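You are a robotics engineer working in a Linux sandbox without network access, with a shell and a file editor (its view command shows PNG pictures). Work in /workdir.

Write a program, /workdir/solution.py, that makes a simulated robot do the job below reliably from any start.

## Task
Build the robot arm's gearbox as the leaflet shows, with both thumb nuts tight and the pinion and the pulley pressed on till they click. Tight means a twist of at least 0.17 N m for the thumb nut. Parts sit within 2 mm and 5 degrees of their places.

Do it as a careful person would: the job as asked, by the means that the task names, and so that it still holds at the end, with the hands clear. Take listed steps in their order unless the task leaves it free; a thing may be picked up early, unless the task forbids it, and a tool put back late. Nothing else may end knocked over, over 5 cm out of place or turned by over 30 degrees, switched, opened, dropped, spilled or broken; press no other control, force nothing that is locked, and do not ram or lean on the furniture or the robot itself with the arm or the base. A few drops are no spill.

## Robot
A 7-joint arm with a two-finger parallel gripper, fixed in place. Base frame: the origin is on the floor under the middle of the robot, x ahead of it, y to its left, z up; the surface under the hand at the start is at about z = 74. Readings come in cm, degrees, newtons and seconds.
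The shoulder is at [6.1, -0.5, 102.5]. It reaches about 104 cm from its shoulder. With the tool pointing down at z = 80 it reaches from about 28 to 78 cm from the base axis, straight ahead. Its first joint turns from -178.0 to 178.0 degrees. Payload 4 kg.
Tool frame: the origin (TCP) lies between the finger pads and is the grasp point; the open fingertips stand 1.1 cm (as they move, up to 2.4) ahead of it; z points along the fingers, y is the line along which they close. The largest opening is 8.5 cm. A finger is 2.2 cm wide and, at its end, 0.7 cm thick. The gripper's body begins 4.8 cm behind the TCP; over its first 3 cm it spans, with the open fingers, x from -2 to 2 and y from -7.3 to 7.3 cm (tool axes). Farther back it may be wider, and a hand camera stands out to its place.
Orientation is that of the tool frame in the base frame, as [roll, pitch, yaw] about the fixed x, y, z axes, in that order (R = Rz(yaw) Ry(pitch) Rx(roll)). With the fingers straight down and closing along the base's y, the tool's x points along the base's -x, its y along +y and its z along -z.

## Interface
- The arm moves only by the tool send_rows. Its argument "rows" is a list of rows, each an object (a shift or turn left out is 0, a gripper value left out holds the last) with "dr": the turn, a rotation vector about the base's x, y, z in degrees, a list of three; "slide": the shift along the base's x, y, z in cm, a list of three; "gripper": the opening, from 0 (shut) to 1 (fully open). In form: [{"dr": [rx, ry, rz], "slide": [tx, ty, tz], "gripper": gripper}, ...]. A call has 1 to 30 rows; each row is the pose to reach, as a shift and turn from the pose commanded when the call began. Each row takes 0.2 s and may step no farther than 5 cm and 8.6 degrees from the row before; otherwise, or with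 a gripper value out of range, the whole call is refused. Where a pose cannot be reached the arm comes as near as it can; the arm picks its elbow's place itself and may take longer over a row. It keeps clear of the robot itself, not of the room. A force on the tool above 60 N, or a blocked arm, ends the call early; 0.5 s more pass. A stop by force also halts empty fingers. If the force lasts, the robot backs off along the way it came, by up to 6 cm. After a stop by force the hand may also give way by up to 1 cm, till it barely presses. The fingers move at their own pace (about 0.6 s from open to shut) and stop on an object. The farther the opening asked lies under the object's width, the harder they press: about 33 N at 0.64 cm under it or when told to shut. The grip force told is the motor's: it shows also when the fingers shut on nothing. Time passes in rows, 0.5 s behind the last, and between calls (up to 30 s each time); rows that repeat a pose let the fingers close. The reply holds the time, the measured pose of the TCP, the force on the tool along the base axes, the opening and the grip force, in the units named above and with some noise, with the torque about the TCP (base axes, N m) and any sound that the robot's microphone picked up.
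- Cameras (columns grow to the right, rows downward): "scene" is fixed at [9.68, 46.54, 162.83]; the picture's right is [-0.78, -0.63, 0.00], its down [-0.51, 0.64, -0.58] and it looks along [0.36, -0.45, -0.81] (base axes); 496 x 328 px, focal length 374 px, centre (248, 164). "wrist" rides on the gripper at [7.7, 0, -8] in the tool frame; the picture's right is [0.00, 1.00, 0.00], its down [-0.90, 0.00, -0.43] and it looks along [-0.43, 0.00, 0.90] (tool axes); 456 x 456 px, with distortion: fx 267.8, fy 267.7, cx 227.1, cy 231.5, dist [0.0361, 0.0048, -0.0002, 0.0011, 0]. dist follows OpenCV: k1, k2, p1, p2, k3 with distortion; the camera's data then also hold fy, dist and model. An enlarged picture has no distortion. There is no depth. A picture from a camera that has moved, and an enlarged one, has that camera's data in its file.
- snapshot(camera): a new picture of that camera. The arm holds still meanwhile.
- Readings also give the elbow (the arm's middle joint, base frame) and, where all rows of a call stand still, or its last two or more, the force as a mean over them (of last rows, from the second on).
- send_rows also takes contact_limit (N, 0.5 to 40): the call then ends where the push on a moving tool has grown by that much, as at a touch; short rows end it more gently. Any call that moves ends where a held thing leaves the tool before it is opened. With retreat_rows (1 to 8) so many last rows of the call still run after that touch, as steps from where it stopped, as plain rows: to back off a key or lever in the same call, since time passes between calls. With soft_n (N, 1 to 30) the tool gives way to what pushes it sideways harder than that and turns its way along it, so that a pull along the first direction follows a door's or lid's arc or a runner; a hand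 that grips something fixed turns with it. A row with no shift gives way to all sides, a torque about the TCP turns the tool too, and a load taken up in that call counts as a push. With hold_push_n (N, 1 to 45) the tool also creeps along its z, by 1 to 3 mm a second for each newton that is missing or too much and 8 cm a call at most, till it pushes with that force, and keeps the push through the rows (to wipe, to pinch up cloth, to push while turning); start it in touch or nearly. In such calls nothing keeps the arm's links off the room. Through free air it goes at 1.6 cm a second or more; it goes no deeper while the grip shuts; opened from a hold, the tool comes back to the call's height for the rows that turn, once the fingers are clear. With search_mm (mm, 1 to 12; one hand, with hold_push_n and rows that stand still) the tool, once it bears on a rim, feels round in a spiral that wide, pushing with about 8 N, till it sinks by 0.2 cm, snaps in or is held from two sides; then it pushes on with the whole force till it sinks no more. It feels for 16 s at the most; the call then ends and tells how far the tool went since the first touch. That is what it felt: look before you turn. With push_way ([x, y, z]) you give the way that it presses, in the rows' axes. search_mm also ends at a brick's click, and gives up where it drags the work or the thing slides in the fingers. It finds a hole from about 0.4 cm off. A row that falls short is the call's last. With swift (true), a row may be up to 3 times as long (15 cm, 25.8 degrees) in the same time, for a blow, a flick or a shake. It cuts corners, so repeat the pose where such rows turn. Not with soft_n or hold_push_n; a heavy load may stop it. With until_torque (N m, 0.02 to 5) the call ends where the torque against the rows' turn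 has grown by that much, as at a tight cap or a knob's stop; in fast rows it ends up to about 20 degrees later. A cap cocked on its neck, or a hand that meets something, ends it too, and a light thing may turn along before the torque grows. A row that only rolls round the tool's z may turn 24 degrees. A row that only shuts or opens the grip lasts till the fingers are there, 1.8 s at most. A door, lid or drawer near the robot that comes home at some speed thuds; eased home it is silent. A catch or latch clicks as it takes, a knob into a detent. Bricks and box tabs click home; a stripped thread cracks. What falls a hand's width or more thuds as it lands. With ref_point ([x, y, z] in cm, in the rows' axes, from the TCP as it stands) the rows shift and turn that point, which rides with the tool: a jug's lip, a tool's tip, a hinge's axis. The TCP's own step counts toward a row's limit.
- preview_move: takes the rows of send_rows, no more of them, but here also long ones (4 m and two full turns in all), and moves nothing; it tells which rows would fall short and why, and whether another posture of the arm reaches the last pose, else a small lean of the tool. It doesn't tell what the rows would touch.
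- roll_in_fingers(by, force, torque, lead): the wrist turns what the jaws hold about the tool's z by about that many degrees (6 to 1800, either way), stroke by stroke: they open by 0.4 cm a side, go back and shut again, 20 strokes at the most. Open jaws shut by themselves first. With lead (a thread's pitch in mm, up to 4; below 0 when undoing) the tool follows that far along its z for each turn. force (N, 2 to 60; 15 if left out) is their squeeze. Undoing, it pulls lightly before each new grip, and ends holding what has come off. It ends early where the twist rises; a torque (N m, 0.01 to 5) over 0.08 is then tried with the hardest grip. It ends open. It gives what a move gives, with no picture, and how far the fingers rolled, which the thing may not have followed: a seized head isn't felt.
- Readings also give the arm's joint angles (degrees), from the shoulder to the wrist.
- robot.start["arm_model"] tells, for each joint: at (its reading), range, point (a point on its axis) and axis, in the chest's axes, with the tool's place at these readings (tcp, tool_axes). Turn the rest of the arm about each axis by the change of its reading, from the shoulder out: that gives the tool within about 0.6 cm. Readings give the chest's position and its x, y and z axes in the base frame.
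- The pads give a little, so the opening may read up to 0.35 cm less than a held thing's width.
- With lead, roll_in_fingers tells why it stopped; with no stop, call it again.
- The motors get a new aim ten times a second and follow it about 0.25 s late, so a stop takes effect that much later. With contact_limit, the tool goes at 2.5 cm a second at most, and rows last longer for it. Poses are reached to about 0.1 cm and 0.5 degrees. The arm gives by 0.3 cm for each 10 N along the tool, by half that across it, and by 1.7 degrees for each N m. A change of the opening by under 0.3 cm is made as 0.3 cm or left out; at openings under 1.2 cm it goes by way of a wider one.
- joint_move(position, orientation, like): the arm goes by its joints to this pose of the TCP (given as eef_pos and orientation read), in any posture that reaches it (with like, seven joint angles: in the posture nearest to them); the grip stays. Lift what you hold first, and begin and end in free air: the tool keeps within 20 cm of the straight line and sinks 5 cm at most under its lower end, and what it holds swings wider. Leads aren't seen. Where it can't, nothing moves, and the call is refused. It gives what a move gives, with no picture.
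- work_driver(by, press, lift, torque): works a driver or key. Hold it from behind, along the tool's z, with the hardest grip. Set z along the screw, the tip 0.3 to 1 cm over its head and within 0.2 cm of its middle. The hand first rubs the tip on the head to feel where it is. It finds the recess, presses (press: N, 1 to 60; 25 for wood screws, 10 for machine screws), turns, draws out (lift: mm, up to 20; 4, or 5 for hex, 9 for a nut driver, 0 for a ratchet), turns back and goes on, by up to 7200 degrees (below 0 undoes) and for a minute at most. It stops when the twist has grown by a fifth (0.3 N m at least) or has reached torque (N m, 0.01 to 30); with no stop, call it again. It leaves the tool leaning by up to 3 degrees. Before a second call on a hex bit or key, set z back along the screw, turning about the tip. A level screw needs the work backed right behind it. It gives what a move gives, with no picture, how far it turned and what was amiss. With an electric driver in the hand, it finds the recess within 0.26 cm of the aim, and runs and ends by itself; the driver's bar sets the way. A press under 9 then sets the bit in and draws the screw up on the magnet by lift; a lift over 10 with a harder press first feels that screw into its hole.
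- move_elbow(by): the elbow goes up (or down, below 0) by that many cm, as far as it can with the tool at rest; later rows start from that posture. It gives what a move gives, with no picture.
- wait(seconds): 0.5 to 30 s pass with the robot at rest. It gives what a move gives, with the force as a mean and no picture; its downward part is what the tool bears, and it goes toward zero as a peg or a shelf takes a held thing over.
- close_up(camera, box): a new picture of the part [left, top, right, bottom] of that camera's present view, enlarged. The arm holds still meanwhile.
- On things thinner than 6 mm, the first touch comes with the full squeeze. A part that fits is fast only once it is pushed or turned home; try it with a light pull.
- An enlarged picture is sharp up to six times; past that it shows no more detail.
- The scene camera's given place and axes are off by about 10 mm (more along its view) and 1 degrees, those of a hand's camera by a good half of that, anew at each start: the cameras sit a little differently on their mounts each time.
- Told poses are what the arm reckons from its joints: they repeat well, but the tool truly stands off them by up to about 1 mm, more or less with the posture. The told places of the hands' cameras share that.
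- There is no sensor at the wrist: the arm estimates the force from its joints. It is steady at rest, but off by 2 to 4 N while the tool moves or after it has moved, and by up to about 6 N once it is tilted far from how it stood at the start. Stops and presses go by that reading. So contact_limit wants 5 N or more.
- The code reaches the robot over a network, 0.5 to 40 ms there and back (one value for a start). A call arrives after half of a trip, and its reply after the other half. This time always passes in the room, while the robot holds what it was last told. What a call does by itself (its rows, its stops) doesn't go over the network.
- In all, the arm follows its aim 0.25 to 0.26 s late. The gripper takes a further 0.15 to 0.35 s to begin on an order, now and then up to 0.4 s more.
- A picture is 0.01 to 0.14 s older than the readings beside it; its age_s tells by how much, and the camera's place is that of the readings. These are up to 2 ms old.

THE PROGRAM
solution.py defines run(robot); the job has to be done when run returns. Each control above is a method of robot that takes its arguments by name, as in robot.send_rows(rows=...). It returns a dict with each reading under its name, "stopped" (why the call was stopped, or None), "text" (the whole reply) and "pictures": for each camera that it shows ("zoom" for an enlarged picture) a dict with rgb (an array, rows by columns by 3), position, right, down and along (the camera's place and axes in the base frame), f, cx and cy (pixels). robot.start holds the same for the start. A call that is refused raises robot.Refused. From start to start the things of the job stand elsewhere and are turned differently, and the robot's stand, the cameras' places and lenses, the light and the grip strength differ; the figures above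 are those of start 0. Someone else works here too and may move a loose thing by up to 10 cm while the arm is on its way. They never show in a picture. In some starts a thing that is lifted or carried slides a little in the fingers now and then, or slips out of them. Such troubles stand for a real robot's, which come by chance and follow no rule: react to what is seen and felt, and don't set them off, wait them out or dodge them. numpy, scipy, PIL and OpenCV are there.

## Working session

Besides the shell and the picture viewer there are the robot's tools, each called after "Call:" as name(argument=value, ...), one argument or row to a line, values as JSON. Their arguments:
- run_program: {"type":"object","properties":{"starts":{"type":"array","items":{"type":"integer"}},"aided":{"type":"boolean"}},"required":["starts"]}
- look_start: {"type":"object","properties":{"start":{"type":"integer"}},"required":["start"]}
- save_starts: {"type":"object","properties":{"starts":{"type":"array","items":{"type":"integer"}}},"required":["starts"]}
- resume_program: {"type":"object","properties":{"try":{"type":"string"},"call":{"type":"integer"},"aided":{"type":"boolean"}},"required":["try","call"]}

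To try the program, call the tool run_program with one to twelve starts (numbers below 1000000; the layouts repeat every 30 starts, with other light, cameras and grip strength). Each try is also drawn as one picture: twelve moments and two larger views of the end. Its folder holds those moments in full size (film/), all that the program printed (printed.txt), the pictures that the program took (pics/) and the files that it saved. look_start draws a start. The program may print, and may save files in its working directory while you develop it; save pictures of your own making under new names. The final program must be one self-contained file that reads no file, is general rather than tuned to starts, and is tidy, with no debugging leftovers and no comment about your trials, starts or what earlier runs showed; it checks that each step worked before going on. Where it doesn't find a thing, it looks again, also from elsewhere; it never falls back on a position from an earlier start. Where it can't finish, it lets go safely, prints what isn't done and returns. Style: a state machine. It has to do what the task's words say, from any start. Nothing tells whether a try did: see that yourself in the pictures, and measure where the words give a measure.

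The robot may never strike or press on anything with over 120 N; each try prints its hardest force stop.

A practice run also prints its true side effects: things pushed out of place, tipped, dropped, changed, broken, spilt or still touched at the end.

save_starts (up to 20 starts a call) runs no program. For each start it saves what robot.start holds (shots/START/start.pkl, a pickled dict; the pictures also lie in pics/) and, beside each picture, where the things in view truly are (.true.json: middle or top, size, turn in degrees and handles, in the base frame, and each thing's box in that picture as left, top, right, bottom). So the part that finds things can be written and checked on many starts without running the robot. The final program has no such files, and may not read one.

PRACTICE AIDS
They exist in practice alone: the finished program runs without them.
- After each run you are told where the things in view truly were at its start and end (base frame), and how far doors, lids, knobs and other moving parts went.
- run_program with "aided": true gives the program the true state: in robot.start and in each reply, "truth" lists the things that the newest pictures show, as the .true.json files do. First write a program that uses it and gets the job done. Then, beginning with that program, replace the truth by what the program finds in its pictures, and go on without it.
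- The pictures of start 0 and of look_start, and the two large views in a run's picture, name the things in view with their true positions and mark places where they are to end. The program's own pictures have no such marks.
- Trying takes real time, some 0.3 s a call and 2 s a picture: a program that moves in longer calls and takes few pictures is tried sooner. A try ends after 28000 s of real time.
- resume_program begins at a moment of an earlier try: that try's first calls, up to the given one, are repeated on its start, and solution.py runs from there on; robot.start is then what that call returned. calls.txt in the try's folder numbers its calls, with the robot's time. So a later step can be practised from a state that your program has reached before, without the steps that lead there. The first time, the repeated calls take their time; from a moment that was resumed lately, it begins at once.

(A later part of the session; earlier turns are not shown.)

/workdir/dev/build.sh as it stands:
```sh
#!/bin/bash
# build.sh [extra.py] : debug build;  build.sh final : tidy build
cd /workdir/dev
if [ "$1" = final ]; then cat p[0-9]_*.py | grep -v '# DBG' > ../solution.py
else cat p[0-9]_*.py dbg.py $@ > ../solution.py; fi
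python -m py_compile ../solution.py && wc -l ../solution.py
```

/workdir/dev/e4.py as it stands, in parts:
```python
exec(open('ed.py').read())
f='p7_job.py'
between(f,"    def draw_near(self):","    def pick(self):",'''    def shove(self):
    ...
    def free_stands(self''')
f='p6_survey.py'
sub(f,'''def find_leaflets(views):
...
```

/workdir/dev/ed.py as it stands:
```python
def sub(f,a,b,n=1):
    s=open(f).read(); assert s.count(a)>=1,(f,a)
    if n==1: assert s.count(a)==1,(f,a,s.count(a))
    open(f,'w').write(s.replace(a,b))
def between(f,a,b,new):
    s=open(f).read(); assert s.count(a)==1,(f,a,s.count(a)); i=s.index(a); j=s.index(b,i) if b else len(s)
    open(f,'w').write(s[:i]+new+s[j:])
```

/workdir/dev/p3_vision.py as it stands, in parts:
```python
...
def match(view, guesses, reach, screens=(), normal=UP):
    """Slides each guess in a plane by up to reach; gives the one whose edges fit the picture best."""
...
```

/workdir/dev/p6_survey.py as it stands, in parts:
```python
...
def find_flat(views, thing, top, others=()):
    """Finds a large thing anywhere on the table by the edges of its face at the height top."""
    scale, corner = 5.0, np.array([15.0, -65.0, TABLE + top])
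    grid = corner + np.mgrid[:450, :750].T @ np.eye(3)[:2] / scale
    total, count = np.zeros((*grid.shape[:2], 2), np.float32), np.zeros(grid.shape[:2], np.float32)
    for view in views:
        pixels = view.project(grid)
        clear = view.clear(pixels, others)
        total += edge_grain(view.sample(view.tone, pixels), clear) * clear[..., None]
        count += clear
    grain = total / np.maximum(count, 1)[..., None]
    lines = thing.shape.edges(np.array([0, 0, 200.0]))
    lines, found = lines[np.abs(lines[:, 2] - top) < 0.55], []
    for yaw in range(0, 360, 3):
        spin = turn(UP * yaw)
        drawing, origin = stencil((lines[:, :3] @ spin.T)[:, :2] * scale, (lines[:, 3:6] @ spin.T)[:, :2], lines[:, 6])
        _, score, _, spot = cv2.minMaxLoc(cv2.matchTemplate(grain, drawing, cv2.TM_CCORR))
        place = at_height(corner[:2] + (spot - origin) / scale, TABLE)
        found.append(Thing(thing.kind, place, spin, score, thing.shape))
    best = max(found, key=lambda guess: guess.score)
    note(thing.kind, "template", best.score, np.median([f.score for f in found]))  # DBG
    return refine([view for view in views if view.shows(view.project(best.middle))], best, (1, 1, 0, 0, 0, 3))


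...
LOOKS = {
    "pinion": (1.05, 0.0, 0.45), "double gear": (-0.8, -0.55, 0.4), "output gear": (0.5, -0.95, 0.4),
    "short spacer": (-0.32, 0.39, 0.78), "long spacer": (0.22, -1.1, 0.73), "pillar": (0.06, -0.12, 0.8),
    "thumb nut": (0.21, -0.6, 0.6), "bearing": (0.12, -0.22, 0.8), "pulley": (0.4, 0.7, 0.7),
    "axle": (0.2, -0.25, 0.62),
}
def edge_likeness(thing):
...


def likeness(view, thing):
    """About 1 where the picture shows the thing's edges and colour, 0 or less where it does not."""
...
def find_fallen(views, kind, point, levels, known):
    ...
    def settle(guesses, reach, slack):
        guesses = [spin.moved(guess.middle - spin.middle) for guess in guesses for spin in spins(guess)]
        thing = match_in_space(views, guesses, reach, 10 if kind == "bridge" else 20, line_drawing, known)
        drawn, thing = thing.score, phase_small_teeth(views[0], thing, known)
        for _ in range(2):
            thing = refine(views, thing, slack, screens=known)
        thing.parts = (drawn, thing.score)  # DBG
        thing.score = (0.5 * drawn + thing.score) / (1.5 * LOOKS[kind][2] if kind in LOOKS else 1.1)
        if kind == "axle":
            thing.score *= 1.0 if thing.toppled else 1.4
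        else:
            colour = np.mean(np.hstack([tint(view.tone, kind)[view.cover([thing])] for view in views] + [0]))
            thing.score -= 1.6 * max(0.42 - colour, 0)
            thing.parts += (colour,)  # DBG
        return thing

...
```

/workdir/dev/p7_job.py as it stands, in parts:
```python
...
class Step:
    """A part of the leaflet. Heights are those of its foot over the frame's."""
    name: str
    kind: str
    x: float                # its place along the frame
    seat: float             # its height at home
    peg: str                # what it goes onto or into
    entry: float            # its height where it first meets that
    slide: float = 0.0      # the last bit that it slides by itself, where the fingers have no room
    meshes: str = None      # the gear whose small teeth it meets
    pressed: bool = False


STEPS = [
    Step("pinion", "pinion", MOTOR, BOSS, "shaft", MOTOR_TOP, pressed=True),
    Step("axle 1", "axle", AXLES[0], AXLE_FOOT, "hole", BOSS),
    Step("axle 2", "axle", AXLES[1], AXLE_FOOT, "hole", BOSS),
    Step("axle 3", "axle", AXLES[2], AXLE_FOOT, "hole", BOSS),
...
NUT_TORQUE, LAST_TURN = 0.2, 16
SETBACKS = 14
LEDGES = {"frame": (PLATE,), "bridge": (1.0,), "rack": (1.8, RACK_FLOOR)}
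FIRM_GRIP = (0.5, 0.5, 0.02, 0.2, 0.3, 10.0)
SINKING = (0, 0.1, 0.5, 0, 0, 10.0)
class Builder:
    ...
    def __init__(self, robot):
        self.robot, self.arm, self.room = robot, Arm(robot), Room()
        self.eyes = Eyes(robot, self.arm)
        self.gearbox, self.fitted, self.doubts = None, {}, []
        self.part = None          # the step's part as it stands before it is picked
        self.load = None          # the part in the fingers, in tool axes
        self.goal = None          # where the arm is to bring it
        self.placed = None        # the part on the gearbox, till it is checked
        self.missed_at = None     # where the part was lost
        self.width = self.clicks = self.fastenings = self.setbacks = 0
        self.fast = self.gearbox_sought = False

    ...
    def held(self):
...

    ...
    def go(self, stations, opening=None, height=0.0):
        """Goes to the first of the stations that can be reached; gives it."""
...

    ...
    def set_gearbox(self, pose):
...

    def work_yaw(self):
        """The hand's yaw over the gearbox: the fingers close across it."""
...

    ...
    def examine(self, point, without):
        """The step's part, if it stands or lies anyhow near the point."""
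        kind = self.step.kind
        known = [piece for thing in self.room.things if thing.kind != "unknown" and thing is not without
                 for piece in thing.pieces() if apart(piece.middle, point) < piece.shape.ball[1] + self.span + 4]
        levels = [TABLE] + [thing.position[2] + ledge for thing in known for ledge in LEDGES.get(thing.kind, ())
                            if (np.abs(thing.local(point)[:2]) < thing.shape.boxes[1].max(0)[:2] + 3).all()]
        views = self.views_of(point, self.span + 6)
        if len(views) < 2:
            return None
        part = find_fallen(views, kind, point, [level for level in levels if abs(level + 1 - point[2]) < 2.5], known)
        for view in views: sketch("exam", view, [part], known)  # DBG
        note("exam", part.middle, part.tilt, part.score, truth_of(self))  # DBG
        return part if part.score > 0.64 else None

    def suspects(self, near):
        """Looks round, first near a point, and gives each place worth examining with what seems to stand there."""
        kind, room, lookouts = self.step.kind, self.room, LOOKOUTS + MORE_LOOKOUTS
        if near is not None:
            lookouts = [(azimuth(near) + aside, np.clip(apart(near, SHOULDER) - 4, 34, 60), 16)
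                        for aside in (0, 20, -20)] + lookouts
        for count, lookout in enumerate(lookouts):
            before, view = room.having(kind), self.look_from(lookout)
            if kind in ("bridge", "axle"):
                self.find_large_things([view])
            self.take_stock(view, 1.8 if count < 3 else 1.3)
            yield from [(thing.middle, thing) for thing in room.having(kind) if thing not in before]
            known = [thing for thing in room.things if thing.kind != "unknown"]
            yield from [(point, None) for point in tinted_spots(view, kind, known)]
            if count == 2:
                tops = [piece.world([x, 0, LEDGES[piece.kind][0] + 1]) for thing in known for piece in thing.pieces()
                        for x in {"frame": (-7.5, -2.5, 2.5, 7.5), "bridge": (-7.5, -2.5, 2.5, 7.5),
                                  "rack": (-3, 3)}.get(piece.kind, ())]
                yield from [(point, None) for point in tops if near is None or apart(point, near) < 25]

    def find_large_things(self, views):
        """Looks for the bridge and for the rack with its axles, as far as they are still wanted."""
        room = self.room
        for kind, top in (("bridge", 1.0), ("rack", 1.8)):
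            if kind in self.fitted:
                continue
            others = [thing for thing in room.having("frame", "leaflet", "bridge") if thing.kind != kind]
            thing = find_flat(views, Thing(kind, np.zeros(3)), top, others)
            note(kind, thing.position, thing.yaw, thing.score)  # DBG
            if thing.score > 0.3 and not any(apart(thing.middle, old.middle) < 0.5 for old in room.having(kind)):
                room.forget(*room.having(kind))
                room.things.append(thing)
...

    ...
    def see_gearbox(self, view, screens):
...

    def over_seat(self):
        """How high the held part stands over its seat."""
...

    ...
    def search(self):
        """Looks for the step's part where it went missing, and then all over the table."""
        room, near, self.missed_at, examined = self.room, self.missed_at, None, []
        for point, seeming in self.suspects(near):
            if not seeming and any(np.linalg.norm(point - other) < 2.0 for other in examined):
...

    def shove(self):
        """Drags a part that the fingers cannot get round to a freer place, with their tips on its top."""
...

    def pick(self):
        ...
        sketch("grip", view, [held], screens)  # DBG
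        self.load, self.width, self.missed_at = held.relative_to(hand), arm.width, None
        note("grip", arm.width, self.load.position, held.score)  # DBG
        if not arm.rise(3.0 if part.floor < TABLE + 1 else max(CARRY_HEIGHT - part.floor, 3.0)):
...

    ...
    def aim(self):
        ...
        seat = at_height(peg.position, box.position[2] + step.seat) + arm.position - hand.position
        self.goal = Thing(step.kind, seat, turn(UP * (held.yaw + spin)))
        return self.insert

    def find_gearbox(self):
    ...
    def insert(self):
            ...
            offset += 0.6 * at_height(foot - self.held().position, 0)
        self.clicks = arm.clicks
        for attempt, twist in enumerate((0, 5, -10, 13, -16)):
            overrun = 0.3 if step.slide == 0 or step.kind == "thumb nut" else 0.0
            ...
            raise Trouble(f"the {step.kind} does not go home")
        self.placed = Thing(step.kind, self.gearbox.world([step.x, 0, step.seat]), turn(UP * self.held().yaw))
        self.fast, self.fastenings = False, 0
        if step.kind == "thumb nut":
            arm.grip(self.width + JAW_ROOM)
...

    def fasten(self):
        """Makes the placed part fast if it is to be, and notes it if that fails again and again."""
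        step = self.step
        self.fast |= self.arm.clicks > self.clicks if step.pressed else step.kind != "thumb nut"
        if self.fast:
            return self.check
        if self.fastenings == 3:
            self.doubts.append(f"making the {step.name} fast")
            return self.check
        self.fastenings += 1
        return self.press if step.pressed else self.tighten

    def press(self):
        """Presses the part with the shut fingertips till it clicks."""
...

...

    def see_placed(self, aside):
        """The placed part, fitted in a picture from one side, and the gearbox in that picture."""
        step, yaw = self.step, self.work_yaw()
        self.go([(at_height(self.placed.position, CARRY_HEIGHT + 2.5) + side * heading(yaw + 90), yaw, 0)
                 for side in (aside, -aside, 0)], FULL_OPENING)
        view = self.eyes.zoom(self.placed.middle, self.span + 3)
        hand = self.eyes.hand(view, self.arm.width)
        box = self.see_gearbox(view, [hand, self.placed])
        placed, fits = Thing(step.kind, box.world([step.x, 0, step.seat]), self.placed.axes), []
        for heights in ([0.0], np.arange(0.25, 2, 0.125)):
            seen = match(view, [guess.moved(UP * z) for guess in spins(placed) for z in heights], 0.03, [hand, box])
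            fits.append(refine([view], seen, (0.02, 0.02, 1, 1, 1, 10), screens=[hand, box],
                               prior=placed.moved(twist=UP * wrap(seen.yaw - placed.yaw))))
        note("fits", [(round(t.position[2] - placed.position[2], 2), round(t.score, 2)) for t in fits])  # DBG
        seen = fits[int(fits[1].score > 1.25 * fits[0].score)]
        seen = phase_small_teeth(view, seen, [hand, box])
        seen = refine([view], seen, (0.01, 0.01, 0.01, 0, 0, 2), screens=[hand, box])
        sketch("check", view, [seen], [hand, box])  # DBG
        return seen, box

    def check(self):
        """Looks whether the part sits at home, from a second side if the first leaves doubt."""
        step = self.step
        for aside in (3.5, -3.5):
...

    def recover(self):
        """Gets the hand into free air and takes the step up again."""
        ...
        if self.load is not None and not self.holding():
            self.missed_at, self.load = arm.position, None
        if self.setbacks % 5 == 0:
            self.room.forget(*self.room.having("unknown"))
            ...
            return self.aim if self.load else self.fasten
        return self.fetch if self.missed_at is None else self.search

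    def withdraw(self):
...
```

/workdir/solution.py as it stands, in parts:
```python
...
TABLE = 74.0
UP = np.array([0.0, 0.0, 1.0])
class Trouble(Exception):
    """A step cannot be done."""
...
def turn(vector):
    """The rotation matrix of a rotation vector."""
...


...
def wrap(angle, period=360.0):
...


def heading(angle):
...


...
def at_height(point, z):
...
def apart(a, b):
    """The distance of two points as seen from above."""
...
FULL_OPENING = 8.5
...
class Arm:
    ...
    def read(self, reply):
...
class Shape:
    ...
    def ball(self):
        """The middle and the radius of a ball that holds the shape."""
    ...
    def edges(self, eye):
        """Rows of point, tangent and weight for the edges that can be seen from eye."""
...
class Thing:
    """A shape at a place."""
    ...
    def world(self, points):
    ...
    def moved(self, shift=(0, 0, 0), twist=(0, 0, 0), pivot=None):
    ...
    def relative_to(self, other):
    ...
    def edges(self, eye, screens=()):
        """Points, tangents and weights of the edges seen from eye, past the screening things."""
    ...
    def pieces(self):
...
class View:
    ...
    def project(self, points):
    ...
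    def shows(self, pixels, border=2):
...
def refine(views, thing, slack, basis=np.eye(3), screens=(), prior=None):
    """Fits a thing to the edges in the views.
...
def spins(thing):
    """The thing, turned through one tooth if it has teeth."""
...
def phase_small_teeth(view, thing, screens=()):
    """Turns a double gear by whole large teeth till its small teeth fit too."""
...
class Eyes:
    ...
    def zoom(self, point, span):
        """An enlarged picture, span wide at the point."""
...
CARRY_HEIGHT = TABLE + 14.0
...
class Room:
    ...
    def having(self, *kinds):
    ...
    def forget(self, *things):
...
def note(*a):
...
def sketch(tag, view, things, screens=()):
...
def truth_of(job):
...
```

```bash
cd /workdir/runs; cat > /tmp/ex.py <<'E'
import re,glob,ast,numpy as np
rows=[]
for f in sorted(glob.glob('02[4-9]_*/log.txt')+glob.glob('03*_*/log.txt')):
    kind=None
    for l in open(f):
        m=re.match(r'\[(\d+)\] fallen (.*?) \[',l)
        if m: kind=m.group(2)
        m=re.match(r'\[(\d+)\] exam \[(.*?)\] (\S+) (\S+) T (.*)',l)
        if m:
            p=np.array(m.group(2).split(),float); T=ast.literal_eval(m.group(5))
            d=min([np.linalg.norm(p-t[0]) for t in T]+[99])
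            rows.append((f[:11],int(m.group(1)),kind,float(m.group(3)),float(m.group(4)),round(d,1)))
print('true', sorted([(r[4],r[2],round(r[3])) for r in rows if r[5]<0.8]))
print('false', sorted([(r[4],r[2],round(r[3]),r[0],r[1],r[5]) for r in rows if r[5]>=0.8 and r[4]>0.5]))
print(len(rows))
E
python /tmp/ex.py; echo; grep -h '^\[[0-9]\{1,2\}\] \(rack\|bridge\) \[' 02[5-7]*/log.txt | awk '{print $2,$NF}' | sort | awk '{a[$1]=a[$1]" "$2} END{for(k in a) print k,a[k]}'; echo; grep -h '^\[[0-9]\{3\}\] \(rack\|bridge\) \[' 02[5-7]*/log.txt | awk '{print $2,$NF}' | sort | awk '{a[$1]=a[$1]" "$2} END{for(k in a) print k,a[k]}'; echo; grep -h '\] check ' 02[5-7]*/log.txt | awk '{print $6}' | sort -n | head -30 | tr '\n' ' '
```

```text
true [(0.51, 'thumb nut', 24), (0.59, 'bridge', 2), (0.59, 'bridge', 4), (0.64, 'bridge', 0), (0.64, 'bridge', 1), (0.65, 'bridge', 1), (0.65, 'thumb nut', 99), (0.67, 'bridge', 0), (0.67, 'bridge', 1), (0.68, 'bridge', 1), (0.68, 'bridge', 1), (0.68, 'bridge', 1), (0.68, 'bridge', 1), (0.68, 'thumb nut', 99), (0.71, 'bridge', 0), (0.77, 'bridge', 1), (0.77, 'bridge', 11), (0.78, 'axle', 90), (0.79, 'axle', 90), (0.8, 'axle', 89), (0.8, 'axle', 89), (0.81, 'axle', 90), (0.82, 'axle', 89), (0.82, 'axle', 89), (0.82, 'axle', 90), (0.82, 'axle', 90), (0.82, 'axle', 90), (0.82, 'bridge', 1), (0.82, 'pillar', 90), (0.83, 'axle', 90), (0.83, 'axle', 90), (0.85, 'axle', 90), (0.85, 'axle', 90), (0.85, 'bearing', 0), (0.85, 'bridge', 0), (0.86, 'bridge', 0), (0.87, 'bridge', 1), (0.88, 'bridge', 0), (0.89, 'pillar', 90), (0.9, 'bridge', 0), (0.9, 'pillar', 90), (0.9, 'thumb nut', 90), (0.92, 'short spacer', 0), (0.94, 'short spacer', 90), (0.97, 'bearing', 0), (0.97, 'thumb nut', 0), (1.01, 'bearing', 0), (1.01, 'bearing', 0), (1.01, 'bridge', 0),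 (1.01, 'double gear', 90), (1.02, 'bridge', 0), (1.02, 'pillar', 0), (1.02, 'thumb nut', 0), (1.09, 'pinion', 0), (1.11, 'double gear', 0), (1.11, 'double gear', 0), (1.11, 'pinion', 0), (1.15, 'pinion', 0), (1.21, 'double gear', 0), (1.32, 'double gear', 180)]
false [(0.54, 'thumb nut', 107, '027_start44', 678, np.float64(7.3)), (0.59, 'thumb nut', 91, '027_start44', 838, np.float64(19.4)), (0.6, 'axle', 0, '027_start39', 185, np.float64(47.3)), (0.62, 'axle', 0, '027_start39', 194, np.float64(55.0)), (0.62, 'thumb nut', 91, '027_start44', 657, np.float64(19.6)), (0.62, 'thumb nut', 98, '027_start44', 825, np.float64(18.5)), (0.64, 'thumb nut', 98, '027_start44', 644, np.float64(18.4)), (0.65, 'axle', 0, '027_start39', 204, np.float64(55.0)), (0.65, 'axle', 0, '027_start39', 264, np.float64(47.2)), (0.65, 'axle', 0, '027_start39', 301, np.float64(47.0)), (0.65, 'axle', 0, '027_start39', 319, np.float64(55.0)), (0.66, 'thumb nut', 100, '027_start44', 629, np.float64(18.4)), (0.67, 'axle', 0, '027_start39', 155, np.float64(47.2)), (0.68, 'axle', 8, '027_start39', 246, np.float64(47.6)), (0.68, 'thumb nut', 98, '027_start44', 760, np.float64(18.4)), (0.69, 'axle', 4, '027_start39', 283, np.float64(47.7)), (0.69, 'thumb nut', 98, '027_start44', 743, np.float64(18.4)), (0.7, 'thumb nut', 98, '027_start44', 614, np.float64(18.4)), (0.7, 'thumb nut', 98, '027_start44', 791, np.float64(18.5)), (0.72, 'thumb nut', 98, '027_start44', 775, np.float64(18.5)), (0.74, 'thumb nut', 98, '027_start44', 808, np.float64(18.5)), (0.75, 'thumb nut', 99, '027_start44', 605, np.float64(18.5)), (0.95, 'thumb nut', 0, '027_start44', 433, np.float64(5.1)), (0.95, 'thumb nut', 90, '027_start49', 448, np.float64(54.3)), (0.97, 'thumb nut', 180, '027_start49', 421, np.float64(50.0)), (0.98, 'pulley',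 1, '027_start30', 421, 99), (1.01, 'short spacer', 0, '027_start46', 291, 99)]
142

bridge  0.22 0.70 0.70 0.70 0.71 0.71 0.71 0.71 0.72 0.72 0.72 0.73 0.73 0.73 0.73 0.74 0.74 0.74 0.74 0.75 0.75 0.75 0.76 0.77 0.77 0.77 0.77 0.77 0.78 0.80
rack  0.41 0.41 0.45 0.46 0.47 0.50 0.51 0.51 0.52 0.53 0.54 0.54 0.54 0.54 0.54 0.54 0.55 0.55 0.55 0.57 0.57 0.58 0.58 0.59 0.61 0.62 0.63 0.64 0.65 0.67

bridge  0.19 0.22 0.22 0.24 0.24 0.24 0.24 0.24 0.25 0.25 0.64 0.65 0.65 0.66 0.66 0.66 0.66 0.66 0.66 0.66 0.66 0.66 0.66 0.67 0.73 0.74 0.74 0.75 0.75 0.75 0.76 0.76 0.76 0.76 0.76 0.77 0.77 0.77 0.79 0.81 0.82 0.83 0.83 0.85 0.86 0.87 0.87 0.87
rack  0.18 0.18 0.21 0.21 0.22 0.23 0.23 0.24 0.30 0.32 0.39 0.41 0.44 0.63 0.64 0.65 0.65 0.65 0.65 0.65 0.66 0.66 0.66 0.66 0.67 0.67 0.67 0.67 0.68 0.68 0.68 0.68 0.68 0.68 0.68 0.68 0.68 0.68 0.68 0.68 0.68 0.69 0.69 0.70 0.71 0.72 0.75 0.75

0.43 0.55 0.67 0.67 0.68 0.68 0.70 0.70 0.71 0.71 0.71 0.72 0.72 0.72 0.73 0.73 0.73 0.73 0.74 0.74 0.75 0.75 0.75 0.76 0.76 0.76 0.76 0.76 0.76 0.76 
```

```bash
cd /workdir/runs; python - <<'E'
import cv2,numpy as np
fs=['027_start44/s377_peg.jpg','027_start44/s395_check.jpg','027_start44/s397_check.jpg','027_start44/s366_check.jpg','027_start39/s155_exam.jpg']
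import glob
p=sorted(glob.glob('027_start39/pics/*'))
print([x.split('/')[-1] for x in p if 140<int(x.split('/')[-1][:3])<150])
ims=[cv2.resize(cv2.imread(f),(456,456)) for f in fs]
w=[x for x in p if x.endswith('wrist.png') and 140<int(x.split('/')[-1][:3])<150]
print(w)
ims.append(cv2.resize(cv2.imread(w[0]),(456,456)) if w else ims[0]*0)
cv2.imwrite('../pics/a.png',np.vstack([np.hstack(ims[:3]),np.hstack(ims[3:])]))
E
```

```text
['142_zoom.json', '142_zoom.png', '143_zoom.json', '143_zoom.png']
[]
```

View /workdir/pics/a.png

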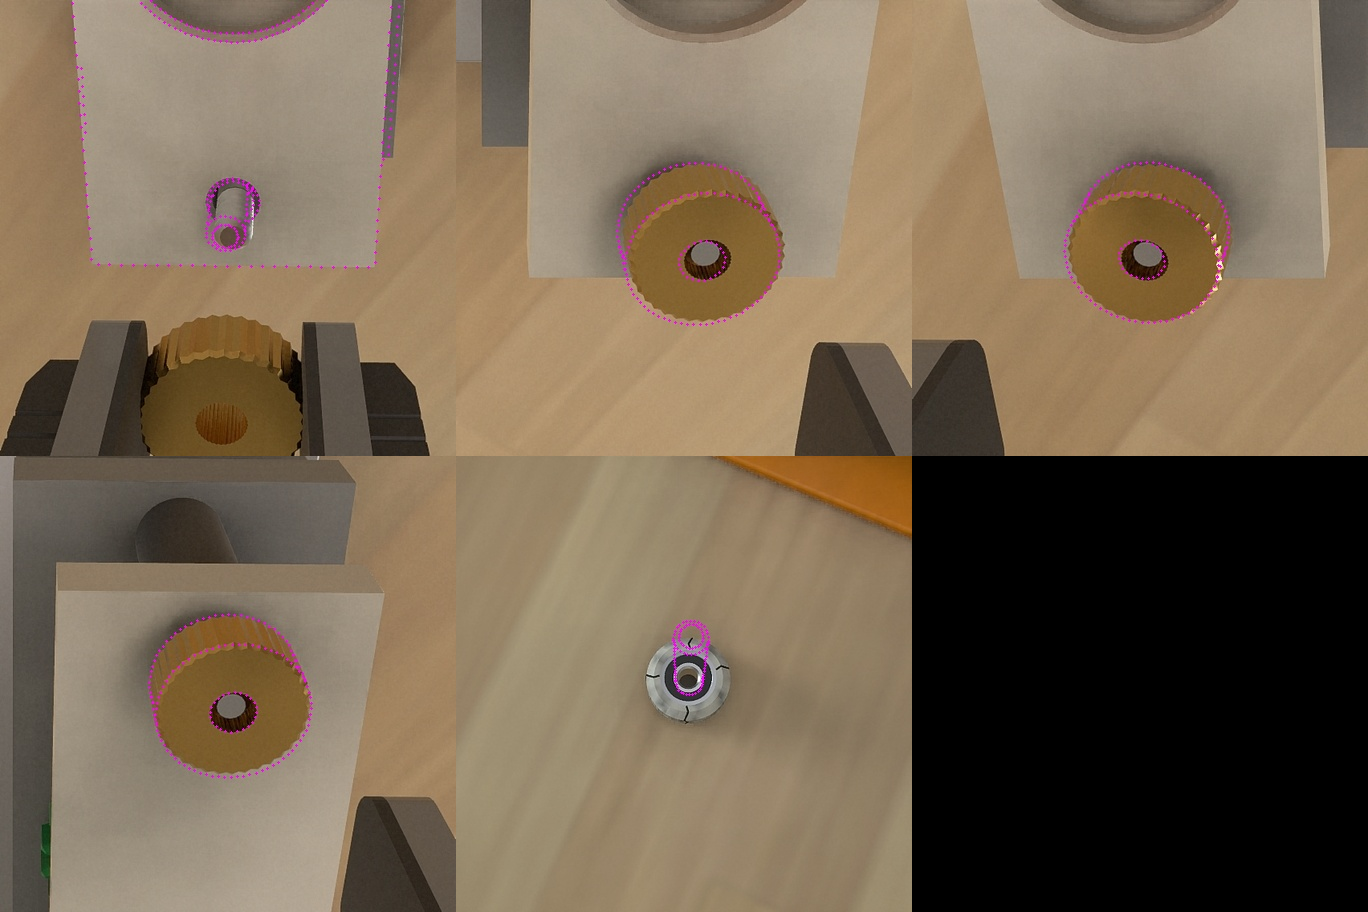

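```bash
cd /workdir/runs; grep -v 'ELBOW\|^\[[0-9]*\]       ' 027_start49/log.txt | awk '/TROUBLE the thumb nut did not/{f=1} f' | cut -c1-250 | head -32; grep -n 'bridge \[\|bridge templ' 02[5-7]*/log.txt | grep ' 0.22$' | head -3; grep -h '\] peg ' 02[5-7]*/log.txt | awk '{print $NF}' | sort -n | head -20 | tr '\n' ' '
```

```text
[407] TROUBLE the thumb nut did not come up stopped in row 3: the held thing left the tool; the commanded pose is now the measured one T [([57.5, 27.2, 85.6], 0, [-9.2, -0.0, 11.6])]
[407] -- recover thumb nut 2
[409] -- search thumb nut 2
[412] identify [ 76.68 -42.65  75.  ] [('pillar', 0.17), ('bearing', 0.07)]
[413] identify [ 60.1  -21.37  75.  ] [('thumb nut', 0.78), ('bearing', 0.19)]
[414] identify [ 41.25 -41.13  75.  ] [('thumb nut', 0.08), ('bearing', 0.06)]
[421] fallen thumb nut [ 60.   -21.5   74.69] [(0, np.float64(0.0), 0.6), (49, np.float64(-0.0), 0.45), (90, np.float64(-0.1), 0.33), (180, np.float64(-0.1), 0.97), (179, np.float64(-0.1), 0.84)]
[421] exam [ 60.   -21.48  74.63] 179.56 0.97 T [([57.5, 27.2, 85.6], 0, [-9.2, -0.0, 11.6])]
[421] -- fetch thumb nut 2
[421] -- pick thumb nut 2
[424] grasp Grasp(cost=np.float64(1.5942650055898666), station=(array([ 59.97, -20.19,  76.41]), 271.1592506676984, 53), width=2.14, opening=3.54) laying (np.float64(-37.0), np.float64(2.2672050870851517)) [  13.    60.3   14.5   87.3   53.9   52.7 -
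[427] grip 2.16 [-0.12  0.02  1.67] 0.48
[428] -- set_down thumb nut 2
[431] laid [ 54.71 -25.84  75.27] 0.20 90.43 lean -37.00 [ 0.05 -0.02 -0.19] False [-59.1  62.6 -21.5  74.1 -18.4  59.2 -59.9]
[433] -- search thumb nut 2
[437] identify [ 72.64 -42.65  75.  ] [('bearing', 0.03), ('thumb nut', 0.01)]
[438] identify [ 54.76 -26.01  75.  ] [('thumb nut', 0.4), ('bearing', 0.19)]
[439] identify [ 33.15 -41.25  75.  ] [('bearing', 0.12), ('thumb nut', 0.09)]
[448] fallen thumb nut [ 54.74 -25.96  75.  ] [(0, np.float64(-0.1), 0.53), (49, np.float64(0.0), 0.5), (91, np.float64(-0.0), 0.95), (180, np.float64(-0.0), 0.5), (91, np.float64(-0.0), 0.84)]
[448] exam [ 54.62 -26.    75.06] 90.50 0.95 T [([57.5, 27.2, 85.6], 0, [-9.2, -0.0, 11.6])]
[448] -- fetch thumb nut 2
[448] -- pick thumb nut 2
[451] grasp Grasp(cost=np.float64(-0.39137111237868666), station=(array([ 55.42, -24.42,  76.45]), 243.01922448506173, 53), width=2.14, opening=3.54) laying (np.float64(-37.0), np.float64(0.26174290625418734)) [  -0.3   65.4    4.5   68.9   44.    77
[454] grip 2.12 [ 0.31 -0.    2.76] 0.72
[455] -- set_down thumb nut 2
[459] laid [ 54.74 -25.84  74.93] 0.22 0.99 lean -37.00 [ 0.08 -0.02 -0.11] False [-19.7  80.6 -10.6  25.1  27.5 108.   27.3]
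[461] -- fetch thumb nut 2
[463] look [0.43 0.01 0.01] 0.47 0.79 lean 0.00
[463] -- pick thumb nut 2
[464] grasp Grasp(cost=np.float64(-1.4919454969315087), station=(array([ 55.18, -25.82,  76.86]), np.float64(-25.33668940329312), 0), width=2.14, opening=3.54) laying (np.float64(0.0), np.float64(4.436338000413294e-08)) [-35.6  50.3 -14.3  81.3  14.7
[467] grip 2.16 [-0.16  0.02  2.83] 0.43
[468] -- aim thumb nut 2
025_start6/log.txt:9:[34] bridge [44.23 43.41 74.  ] -89.98 0.22
027_start39/log.txt:152:[196] bridge [67.37 43.9  74.  ] -101.53 0.22
027_start39/log.txt:221:[256] bridge [64.44 43.66 74.  ] -63.26 0.22
0.28 0.36 0.36 0.37 0.37 0.37 0.39 0.39 0.39 0.40 0.40 0.40 0.41 0.41 0.41 0.41 0.41 0.41 0.42 0.42 
```

```bash
cd /workdir/runs; grep -h -A1 'rack template' 02[5-7]*/log.txt | grep -v '^--' | paste - - | awk '{print $4"/"$NF}' | sort | uniq | tr '\n' ' '; echo; echo; grep -h -A1 'bridge template' 02[5-7]*/log.txt | grep -v '^--' | paste - - | awk '{print $4"/"$NF}' | sort | uniq | tr '\n' ' '; echo; grep -h '\] check ' 02[5-7]*/log.txt | awk '{print $3}' | sort -n | awk '{a[NR]=$1} END{print NR,a[1],a[2],a[3],a[NR-3],a[NR-2],a[NR-1],a[NR]}'; grep -v 'ELBOW\|^\[[0-9]*\]       ' 027_start44/log.txt | awk '/^\[460\] exam/{f=1} f' | cut -c1-210 | head -24;  grep -v 'ELBOW\|^\[[0-9]*\]       ' 027_start45/log.txt | awk '/TROUBLE the bridge did not/{f=1} f' | grep 'TROUBLE\|exam\|shove\|grasp\|laid\|look' | cut -c1-230 | head -24
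```

```text
0.21/0.18 0.22/0.18 0.32/0.21 0.32/0.22 0.32/0.24 0.32/0.41 0.33/0.21 0.33/0.23 0.33/0.32 0.34/0.30 0.34/0.44 0.38/0.39 0.50/0.51 0.53/0.57 0.54/0.52 0.55/0.54 0.56/0.68 0.57/0.51 0.57/0.55 0.59/0.54 0.60/0.59 0.60/0.64 0.61/0.45 0.61/0.46 0.61/0.54 0.61/0.57 0.61/0.61 0.61/0.65 0.62/0.41 0.62/0.50 0.62/0.54 0.62/0.63 0.63/0.41 0.63/0.47 0.64/0.53 0.64/0.55 0.64/0.58 0.64/0.62 0.64/0.67 0.64/0.68 0.65/0.67 0.65/0.68 0.66/0.58 0.66/0.68 0.67/0.63 0.67/0.67 0.67/0.68 0.67/0.69 0.68/0.68 0.68/0.75 0.69/0.68 0.75/0.67 0.76/0.65 0.76/0.66 0.76/0.67 0.77/0.64 0.77/0.65 0.77/0.66 0.77/0.70 0.78/0.65 0.79/0.69 0.79/0.71 0.79/0.75 0.80/0.72 

0.27/0.22 0.31/0.19 0.39/0.22 0.39/0.24 0.39/0.25 0.40/0.22 0.40/0.24 0.40/0.25 0.53/0.75 0.54/0.75 0.54/0.76 0.54/0.77 0.55/0.74 0.55/0.76 0.55/0.77 0.56/0.76 0.60/0.74 0.60/0.75 0.64/0.83 0.68/0.82 0.70/0.81 0.71/0.70 0.72/0.87 0.73/0.65 0.73/0.75 0.74/0.74 0.75/0.72 0.75/0.74 0.76/0.75 0.76/0.77 0.76/0.85 0.77/0.66 0.77/0.73 0.77/0.79 0.77/0.87 0.78/0.64 0.78/0.65 0.78/0.66 0.78/0.67 0.78/0.71 0.78/0.73 0.78/0.76 0.78/0.77 0.78/0.87 0.79/0.66 0.79/0.70 0.79/0.71 0.79/0.72 0.79/0.74 0.79/0.77 0.79/0.80 0.80/0.71 0.80/0.72 0.80/0.74 0.80/0.75 0.80/0.83 0.81/0.71 0.81/0.78 0.82/0.73 0.82/0.86 
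458 -0.15 -0.12 -0.12 0.11 0.12 0.12 0.14
[460] exam [45.11 18.44 83.92] 39.80 0.24 T [([42.3, 22.6, 85.6], 0, [9.3, 0.3, 11.6]), ([53.1, 7.7, 85.6], 0, [-9.1, 0.0, 11.6])]
[467] fallen thumb nut [43.56 21.3  81.21] [(0, np.float64(6.2), 0.07), (49, np.float64(6.2), 0.27), (90, np.float64(6.2), 0.19), (180, np.float64(6.2), 0.21), (24, np.float64(10.4), 0.51)]
[467] exam [42.3  22.69 85.26] 24.03 0.51 T [([42.3, 22.6, 85.6], 0, [9.3, 0.3, 11.6]), ([53.1, 7.7, 85.6], 0, [-9.1, 0.0, 11.6])]
[474] fallen thumb nut [52.25  9.08 85.91] [(0, np.float64(10.9), 0.24), (49, np.float64(10.9), 0.19), (90, np.float64(10.9), 0.22), (180, np.float64(10.9), 0.26), (153, np.float64(9.5), 0.33)]
[474] exam [53.08  8.08 84.6 ] 153.13 0.33 T [([42.3, 22.6, 85.6], 0, [9.3, 0.3, 11.6]), ([53.1, 7.7, 85.6], 0, [-9.1, 0.0, 11.6])]
[481] fallen thumb nut [49.34 13.14 85.91] [(0, np.float64(10.9), -0.14), (49, np.float64(10.9), -0.1), (90, np.float64(10.9), 0.06), (180, np.float64(10.9), -0.14), (50, np.float64(14.9), -0.01)]
[481] exam [51.86 15.58 86.01] 90.19 0.06 T [([42.3, 22.6, 85.6], 0, [9.3, 0.3, 11.6]), ([53.1, 7.7, 85.6], 0, [-9.1, 0.0, 11.6])]
[488] fallen thumb nut [46.42 17.2  85.91] [(0, np.float64(10.9), -0.02), (49, np.float64(10.9), 0.03), (90, np.float64(10.9), 0.0), (180, np.float64(10.9), 0.05), (61, np.float64(9.1), 0.22)]
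[488] exam [44.86 18.15 84.14] 61.31 0.22 T [([42.3, 22.6, 85.6], 0, [9.3, 0.3, 11.6]), ([53.1, 7.7, 85.6], 0, [-9.1, 0.0, 11.6])]
[495] fallen thumb nut [43.51 21.26 85.91] [(0, np.float64(10.9), 1.02), (49, np.float64(10.8), 0.55), (90, np.float64(10.8), 0.4), (180, np.float64(10.9), 0.44), (175, np.float64(11.2), 0.54)]
[495] exam [42.39 22.56 85.56] 0.04 1.02 T [([42.3, 22.6, 85.6], 0, [9.3, 0.3, 11.6]), ([53.1, 7.7, 85.6], 0, [-9.1, 0.0, 11.6])]
[495] -- fetch thumb nut 2
[498] look [-0.01 -0.04  0.  ] 0.47 0.78 lean 0.00
[498] -- pick thumb nut 2
[499] grasp Grasp(cost=np.float64(-0.4879652319070125), station=(array([42.38, 22.52, 87.72]), np.float64(30.087030203780106), 0), width=2.14, opening=3.54) laying (np.float64(0.0), np.float64(0.001257754929367
[502] grip 2.20 [-0.09 -0.02  2.86] 0.43
[503] -- aim thumb nut 2
[504] TROUBLE stopped in row 9: the held thing left the tool; the commanded pose is now the measured one stopped in row 9: the held thing left the tool; the commanded pose is now the measured one T [([41.5, 23.
[504] -- recover thumb nut 2
[505] -- search thumb nut 2
[508] identify [41.17 25.02 75.  ] [('thumb nut', 0.28), ('long spacer', 0.22)]
[514] fallen thumb nut [40.73 24.65 75.  ] [(0, np.float64(-0.0), -0.23), (49, np.float64(0.0), 0.09), (90, np.float64(0.0), 0.24), (180, np.float64(0.0), 0.08), (93, np.float64(2.6), 0.12)]
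[514] exam [40.6  24.28 75.08] 89.61 0.24 T [([41.5, 23.9, 85.6], 0, [10.8, 0.2, 11.6]), ([51.8, 8.7, 85.6], 0, [-7.5, 0.5, 11.6])]
[517] identify [41.16 25.19 75.  ] [('pillar', 0.25), ('bearing', 0.17)]
[344] TROUBLE the bridge did not come up stopped in row 3: the held thing left the tool; the commanded pose is now the measured one T [([69.9, 14.7, 74.5], 0)]
[355] exam [69.96 14.63 74.51] 0.56 0.87 T [([69.9, 14.7, 74.5], 0)]
[358] look [0.01 0.05 0.04] 0.78 1.11 lean 0.00
[359] grasp Grasp(cost=np.float64(-0.2067542219291083), station=(array([69.97, 14.67, 76.43]), np.float64(86.18223780489369), 0), width=4.8, opening=6.199999999999999) laying (np.float64(0.0), np.float64(0.011253527162483668)) [10
[364] TROUBLE stopped in row 15: the held thing left the tool; the commanded pose is now the measured one stopped in row 15: the held thing left the tool; the commanded pose is now the measured one T [([43.7, 13.9, 75.6], 23, [0.2
[374] exam [43.71 14.11 75.  ] 10.77 0.77 T [([43.6, 14.2, 75.0], 10, [0.2, -6.1, 0.9])]
[374] -- shove bridge
[377] shove [43.71 14.11 78.36] 90.57 0 [0. 7. 0.]
[382] TROUBLE the fingers could not get round the bridge None T [([43.6, 14.8, 74.5], 0, [0.0, -6.6, 0.4])]
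[394] exam [43.66 14.74 74.52] 0.63 0.77 T [([43.6, 14.8, 74.5], 0, [0.0, -6.6, 0.4])]
[394] -- shove bridge
[396] shove [43.66 14.74 77.43] 81.42 0 [0.  4.5 0. ]
[401] TROUBLE the fingers could not get round the bridge None T [([43.6, 19.1, 74.5], 0, [-1.0, -10.8, 0.4])]
[413] exam [43.72 19.02 74.54] 0.10 0.88 T [([43.6, 19.1, 74.5], 0, [-1.0, -10.8, 0.4])]
[416] look [-0.71 -0.91  0.04] 0.25 0.35 lean 0.40
[416] TROUBLE the bridge is not where it was None T [([50.8, 19.9, 74.5], 0, [-8.2, -9.7, 0.4])]
[425] exam [52.06 19.98 74.54] 0.11 0.90 T [([52.0, 20.1, 74.5], 0)]
[428] look [ 0.02 -0.01  0.03] 0.76 1.09 lean -0.10
[429] grasp Grasp(cost=np.float64(0.34915638927972925), station=(array([52.07, 19.98, 76.44]), np.float64(12.768431973029209), 0), width=4.8, opening=5.3999999999999995) laying (np.float64(0.0), np.float64(0.002280301222553548)) [
[449] look [-0.02  0.09  0.  ] 0.49 0.81 lean 0.10
[450] grasp Grasp(cost=np.float64(-1.006929789970615), station=(array([ 72.44, -15.02,  76.86]), np.float64(199.32314232641127), 0), width=2.14, opening=3.54) laying (np.float64(0.0), np.float64(0.0)) [  -5.2   66.6   23.8   44.  
[479] look [-0.14  0.04  0.01] 0.44 0.74 lean 0.00
[480] grasp Grasp(cost=np.float64(-1.4921525178659407), station=(array([ 62.37, -23.11,  76.87]), np.float64(340.0262090975354), 0), width=2.14, opening=3.54) laying (np.float64(0.0), np.float64(0.0)) [-18.7  55.1   8.   68.1  -8.
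[510] look [-0.11  0.01  0.06] 0.85 1.06 lean -8.00
```

```bash
cd /workdir/dev; grep -h -A3 'frame template' ../runs/0[12]*/log.txt | cut -c1-150 | head -20; cat x4.py; cat > /tmp/e.py <<'E'
exec(open('ed.py').read())
f='p6_survey.py'
sub(f,'''    return refine([view for view in views if view.shows(view.project(best.middle))], best, (1, 1, 0, 0, 0, 3))
''','''    fitted = refine([view for view in views if view.shows(view.project(best.middle))], best, (1, 1, 0, 0, 0, 3))
    fitted.score = (fitted.score + best.score) / 2
    return fitted
''')
sub(f,'''        thing.score = (0.5 * drawn + thing.score) / (1.5 * LOOKS[kind][2] if kind in LOOKS else 1.1)
        if kind == "axle":
            thing.score *= 1.0 if thing.toppled else 1.4
''','''        shown, whole = (sum(len(thing.edges(view.eye, screens)[0]) for view in views) for screens in (known, ()))
        thing.score = (0.5 * drawn + thing.score) / (1.5 * LOOKS[kind][2] if kind in LOOKS else 1.0)
        thing.score *= min(2.5 * shown / whole, 1)
        if kind == "axle":
            thing.score *= 1.0 if thing.toppled else 1.15 if thing.floor < TABLE + 0.2 else 1.4
''')
f='p7_job.py'
sub(f,'''    pressed: bool = False

''','''    pressed: bool = False

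    @property
    def fastened(self):
        return self.pressed or self.kind == "thumb nut"

''')
sub(f,'''        self.missed_at = None     # where the part was lost
''','''        self.missed_at = None     # where the part was lost
        self.finds = []           # what the search has taken for it since it was last held
''')
sub(f,'''            if count == 2:
                tops = [piece.world([x, 0, LEDGES[piece.kind][0] + 1]) for thing in known for piece in thing.pieces()
                        for x in {"frame": (-7.5, -2.5, 2.5, 7.5), "bridge": (-7.5, -2.5, 2.5, 7.5),
                                  "rack": (-3, 3)}.get(piece.kind, ())]
                yield from [(point, None) for point in tops if near is None or apart(point, near) < 25]
''','''            tops = [piece.world([x, 0, LEDGES[piece.kind][0] + 1]) for thing in known for piece in thing.pieces()
                    if piece.kind in LEDGES for x in ((-3, 3) if piece.kind == "rack" else (-7.5, -2.5, 2.5, 7.5))]
            if near is not None:
                yield from [(point, None) for point in sorted(tops, key=lambda top: apart(top, near))
                            if apart(point, near) < (8 if count < 2 else 25)]
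        yield from [(point, None) for point in tops]
''')
sub(f,"if thing.score > 0.3 and not any(","if thing.score > 0.44 and not any(")
between(f,'''        room, near, self.missed_at, examined = self.room, self.missed_at, None, []
''','''    def shove(self):''','''        room, near, self.missed_at, examined, finds = self.room, self.missed_at, None, [], []
        for point, seeming in self.suspects(near):
            if not seeming and any(np.linalg.norm(point - other) < 2.0 for other in examined):
                continue
            examined.append(point)
            part = self.examine(point, seeming) or seeming
            room.forget(seeming)
            if part:
                far = near is None or apart(part.middle, near) > 20
                failures = sum(apart(part.middle, old.middle) < 1.5 for old in self.finds)
                finds.append(((0.7 if part is seeming else part.score) - 0.08 * far - 0.07 * failures, part))
                if finds[-1][0] > LIKELY:
                    break
        if not finds:
            self.setbacks += 4
            raise Trouble(f"the {self.step.kind} is nowhere to be seen")
        part = max(finds, key=lambda find: find[0])[1]
        room.forget(*[thing for thing in room.having("unknown")
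                      if apart(thing.position, part.middle) < part.shape.ball[1] + 1.5])
        room.things.append(part)
        self.finds.append(part)
        return self.fetch

''')
sub(f,"return part if part.score > 0.64 else None","return part if part.score > LIKELY else None")
sub(f,"SETBACKS = 14\n","SETBACKS = 14\nLIKELY = 0.64\n")
sub(f,"        self.load, self.width, self.missed_at = held.relative_to(hand), arm.width, None\n",
      "        self.load, self.width = held.relative_to(hand), arm.width\n        self.missed_at, self.goal, self.finds = None, None, []\n")
sub(f,'''        self.goal = Thing(step.kind, seat, turn(UP * (held.yaw + spin)))
''','''        self.goal = Thing(step.kind, seat, turn(UP * (held.yaw + spin)))
        self.clicks, self.fastenings, self.fast = arm.clicks, 0, False
''')
sub(f,'''        self.clicks = arm.clicks
        for attempt''','''        for attempt''')
sub(f,'''        self.placed = Thing(step.kind, self.gearbox.world([step.x, 0, step.seat]), turn(UP * self.held().yaw))
        self.fast, self.fastenings = False, 0
''','''        self.placed = self.seated(self.held().yaw)
''')
sub(f,'''    def over_seat(self):''','''    def seated(self, yaw):
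        """The step's part as it is to sit."""
        return Thing(self.step.kind, self.gearbox.world([self.step.x, 0, self.step.seat]), turn(UP * yaw))

    def over_seat(self):''')
between(f,'''    def fasten(self):''','''    def press(self):''','''    def fasten(self):
        """Makes the placed part fast if it is to be."""
        step = self.step
        self.fast |= self.arm.clicks > self.clicks if step.pressed else not step.fastened
        if self.fast or self.fastenings == 3:
            return self.check
        self.fastenings += 1
        return self.press if step.pressed else self.tighten

''')
i=open(f).read()
a=i.index('    def see_placed(self, aside):'); b=i.index('    def recover(self):')
i=i[:a]+'''    def inspect(self):
        """Looks whether a part that left the fingers over its peg has slid onto it."""
        self.placed = self.seated(self.goal.yaw)
        seen, _ = self.see_placed(3.5)
        note("inspect", seen.position - self.placed.position, edge_likeness(seen), truth_of(self))  # DBG
        if edge_likeness(seen) > 0.6:
            return self.fasten
        self.placed = None
        return self.search

    def check(self):
        """Looks whether the part sits at home, from a second side if the first leaves doubt.

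        A part that was felt to go fast is never pulled at again, for the gearbox would come with it.
        """
        step = self.step
        for aside in (3.5, -3.5):
            seen, box = self.see_placed(aside)
            there, proud = edge_likeness(seen) > 0.55, seen.position[2] - box.position[2] - step.seat
            note("check", proud, seen.tilt, seen.score, edge_likeness(seen), truth_of(self))  # DBG
            home = there and proud < 0.35
            if home:
                break
        self.placed = self.goal = self.missed_at = None
        if home or step.fastened and self.fast:
            if not (home and self.fast):
                self.doubts.append(f"{step.name} ({'not felt to be fast' if home else 'not seen at home'})")
            self.fitted[step.name] = Thing(step.kind, [step.x, 0, step.seat], turn(UP * (seen.yaw - box.yaw)))
            self.set_gearbox(box)
            self.setbacks, self.finds = 0, []
            return self.fetch if self.step else self.withdraw
        if not there:
            self.missed_at = seen.position
            raise Trouble(f"the {step.kind} is not at its place")
        self.room.things.append(seen)
        raise Trouble(f"the {step.kind} stands proud")

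'''+i[b:]
open(f,'w').write(i)
sub(f,'''    def seated(self, yaw):''','''    def see_placed(self, aside):
        """The placed part, fitted in a picture from one side, and the gearbox in that picture."""
        step, yaw = self.step, self.work_yaw()
        self.go([(at_height(self.placed.position, CARRY_HEIGHT + 2.5) + side * heading(yaw + 90), yaw, 0)
                 for side in (aside, -aside, 0)], FULL_OPENING)
        view = self.eyes.zoom(self.placed.middle, self.span + 3)
        hand = self.eyes.hand(view, self.arm.width)
        box = self.see_gearbox(view, [hand, self.placed])
        placed, screens, fits = Thing(step.kind, box.world([step.x, 0, step.seat]), self.placed.axes), [hand, box], []
        for heights in ([0.0], np.arange(0.25, 2, 0.125)):
            seen = match(view, [guess.moved(UP * z) for guess in spins(placed) for z in heights], 0.03, screens)
            fits.append(refine([view], seen, (0.02, 0.02, 1, 1, 1, 10), screens=screens,
                               prior=placed.moved(twist=UP * wrap(seen.yaw - placed.yaw))))
        note("fits", [(round(float(t.position[2] - placed.position[2]), 2), round(float(t.score), 2)) for t in fits])  # DBG
        seen = phase_small_teeth(view, fits[int(fits[1].score > 1.25 * fits[0].score)], screens)
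        seen = refine([view], seen, (0.01, 0.01, 0.01, 0, 0, 2), screens=screens)
        shifted = refine([view], match(view, [seen], 0.12, screens), (0.05, 0.05, 0.01, 0, 0, 2), screens=screens)
        note("loose", edge_likeness(seen), edge_likeness(shifted), likeness(view, seen))  # DBG
        seen.score = max(seen.score, shifted.score)
        sketch("check", view, [seen], screens)  # DBG
        return seen, box

    def seated(self, yaw):''')
sub(f,'''            self.missed_at, self.load = arm.position, None
''','''            self.missed_at, self.load = self.held().middle, None
''')
sub(f,'''        return self.fetch if self.missed_at is None else self.search
''','''        if self.missed_at is None:
            return self.fetch
        goal = self.goal
        return self.inspect if goal and apart(self.missed_at, goal.position) < 0.6 else self.search
''')
sub(f,'''        goal = self.goal
        return self.inspect if goal and apart(self.missed_at, goal.position) < 0.6 else self.search
''','''        return self.inspect if self.goal and apart(self.missed_at, self.goal.position) < 0.6 else self.search
''')
sub(f,'''        self.placed = None
        return self.search

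    def check''','''        self.placed = self.goal = None
        return self.search

    def check''')
E
python /tmp/e.py && ./build.sh final && python /tmp/unused.py; awk 'length>120' ../solution.py
```

```text
[582] frame template 0.28 0.13
[582] TROUBLE the gearbox was not where it had been None T [([24.8, 16.1, 93.1], 50), ([34.9, 22.6, 107.1], 50)]
[582] -- recover thumb nut 2
[582] -- aim thumb nut 2

# ---- experiment: topple each part, then recover it
class Test(Builder):
    def run(self):
        global STEPS
        self.rng = np.random.default_rng(int(abs(self.robot.start['eef_pos'][0]) * 100) + SEED)
        self.survey()
        steps = [s for s in STEPS if s.name in TESTS]
        steps = [steps[k] for k in self.rng.permutation(len(steps))]
        for step in steps:
            STEPS = [step]; self.sab = False; self.setbacks = 0; self.result = 'FAIL'; self.missed_at = None; self.load = None
            c0 = _CALLS[0]; state = self.fetch
            while state:
                note("--", state.__name__, step.name)
                try: state = state()
                except (Trouble, self.robot.Refused) as trouble:
                    note("TROUBLE", trouble, self.arm.stopped, truth_of(self)); self.setbacks += 1
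                    state = self.recover if self.setbacks <= SETBACKS + 3 else None
            note('RESULT', step.name, self.result, self.setbacks, _CALLS[0] - c0); print(step.name, self.result, self.setbacks)
    def aim(self):
        if not self.fit_to_insert(): return self.set_down
        arm, room = self.arm, self.room
        if self.sab:
            self.result = 'OK'; note('HELD', truth_of(self)); self.set_down(); return None
        self.sab = True
        for _ in range(40):
            around, out = self.rng.uniform(-35, 50), self.rng.uniform(40, 66)
            place = at_height(SHOULDER + out * heading(around), TABLE)
            if np.hypot(*(room.obstacles()[:, :2] - place[:2]).T).min() < 3: continue
            yaw = around + self.rng.choice([-90, 90]) + self.rng.uniform(-25, 25)
            lean = 25 if self.step.kind == 'bridge' else 53
            if self.reach((place + self.rng.uniform(6, 11) * UP, yaw, lean)): break
        arm.grip(self.width + 2); self.robot.wait(seconds=2); self.load = None; self.missed_at = arm.position
        note('DROPPED', arm.position)
        raise Trouble('sabotage')
def run(robot):
    try: Test(Spy(robot)).run()
    except Exception: note(traceback.format_exc()); print('CRASH')
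SEED = 0
TESTS = ['pinion', 'axle 1', 'gear on axle 1', 'spacer on axle 2', 'spacer on axle 3', 'output gear', 'pillar 1', 'thumb nut 1', 'pulley']
2060 ../solution.py
once __post_init__
attrs never read set()
undefined set()
```

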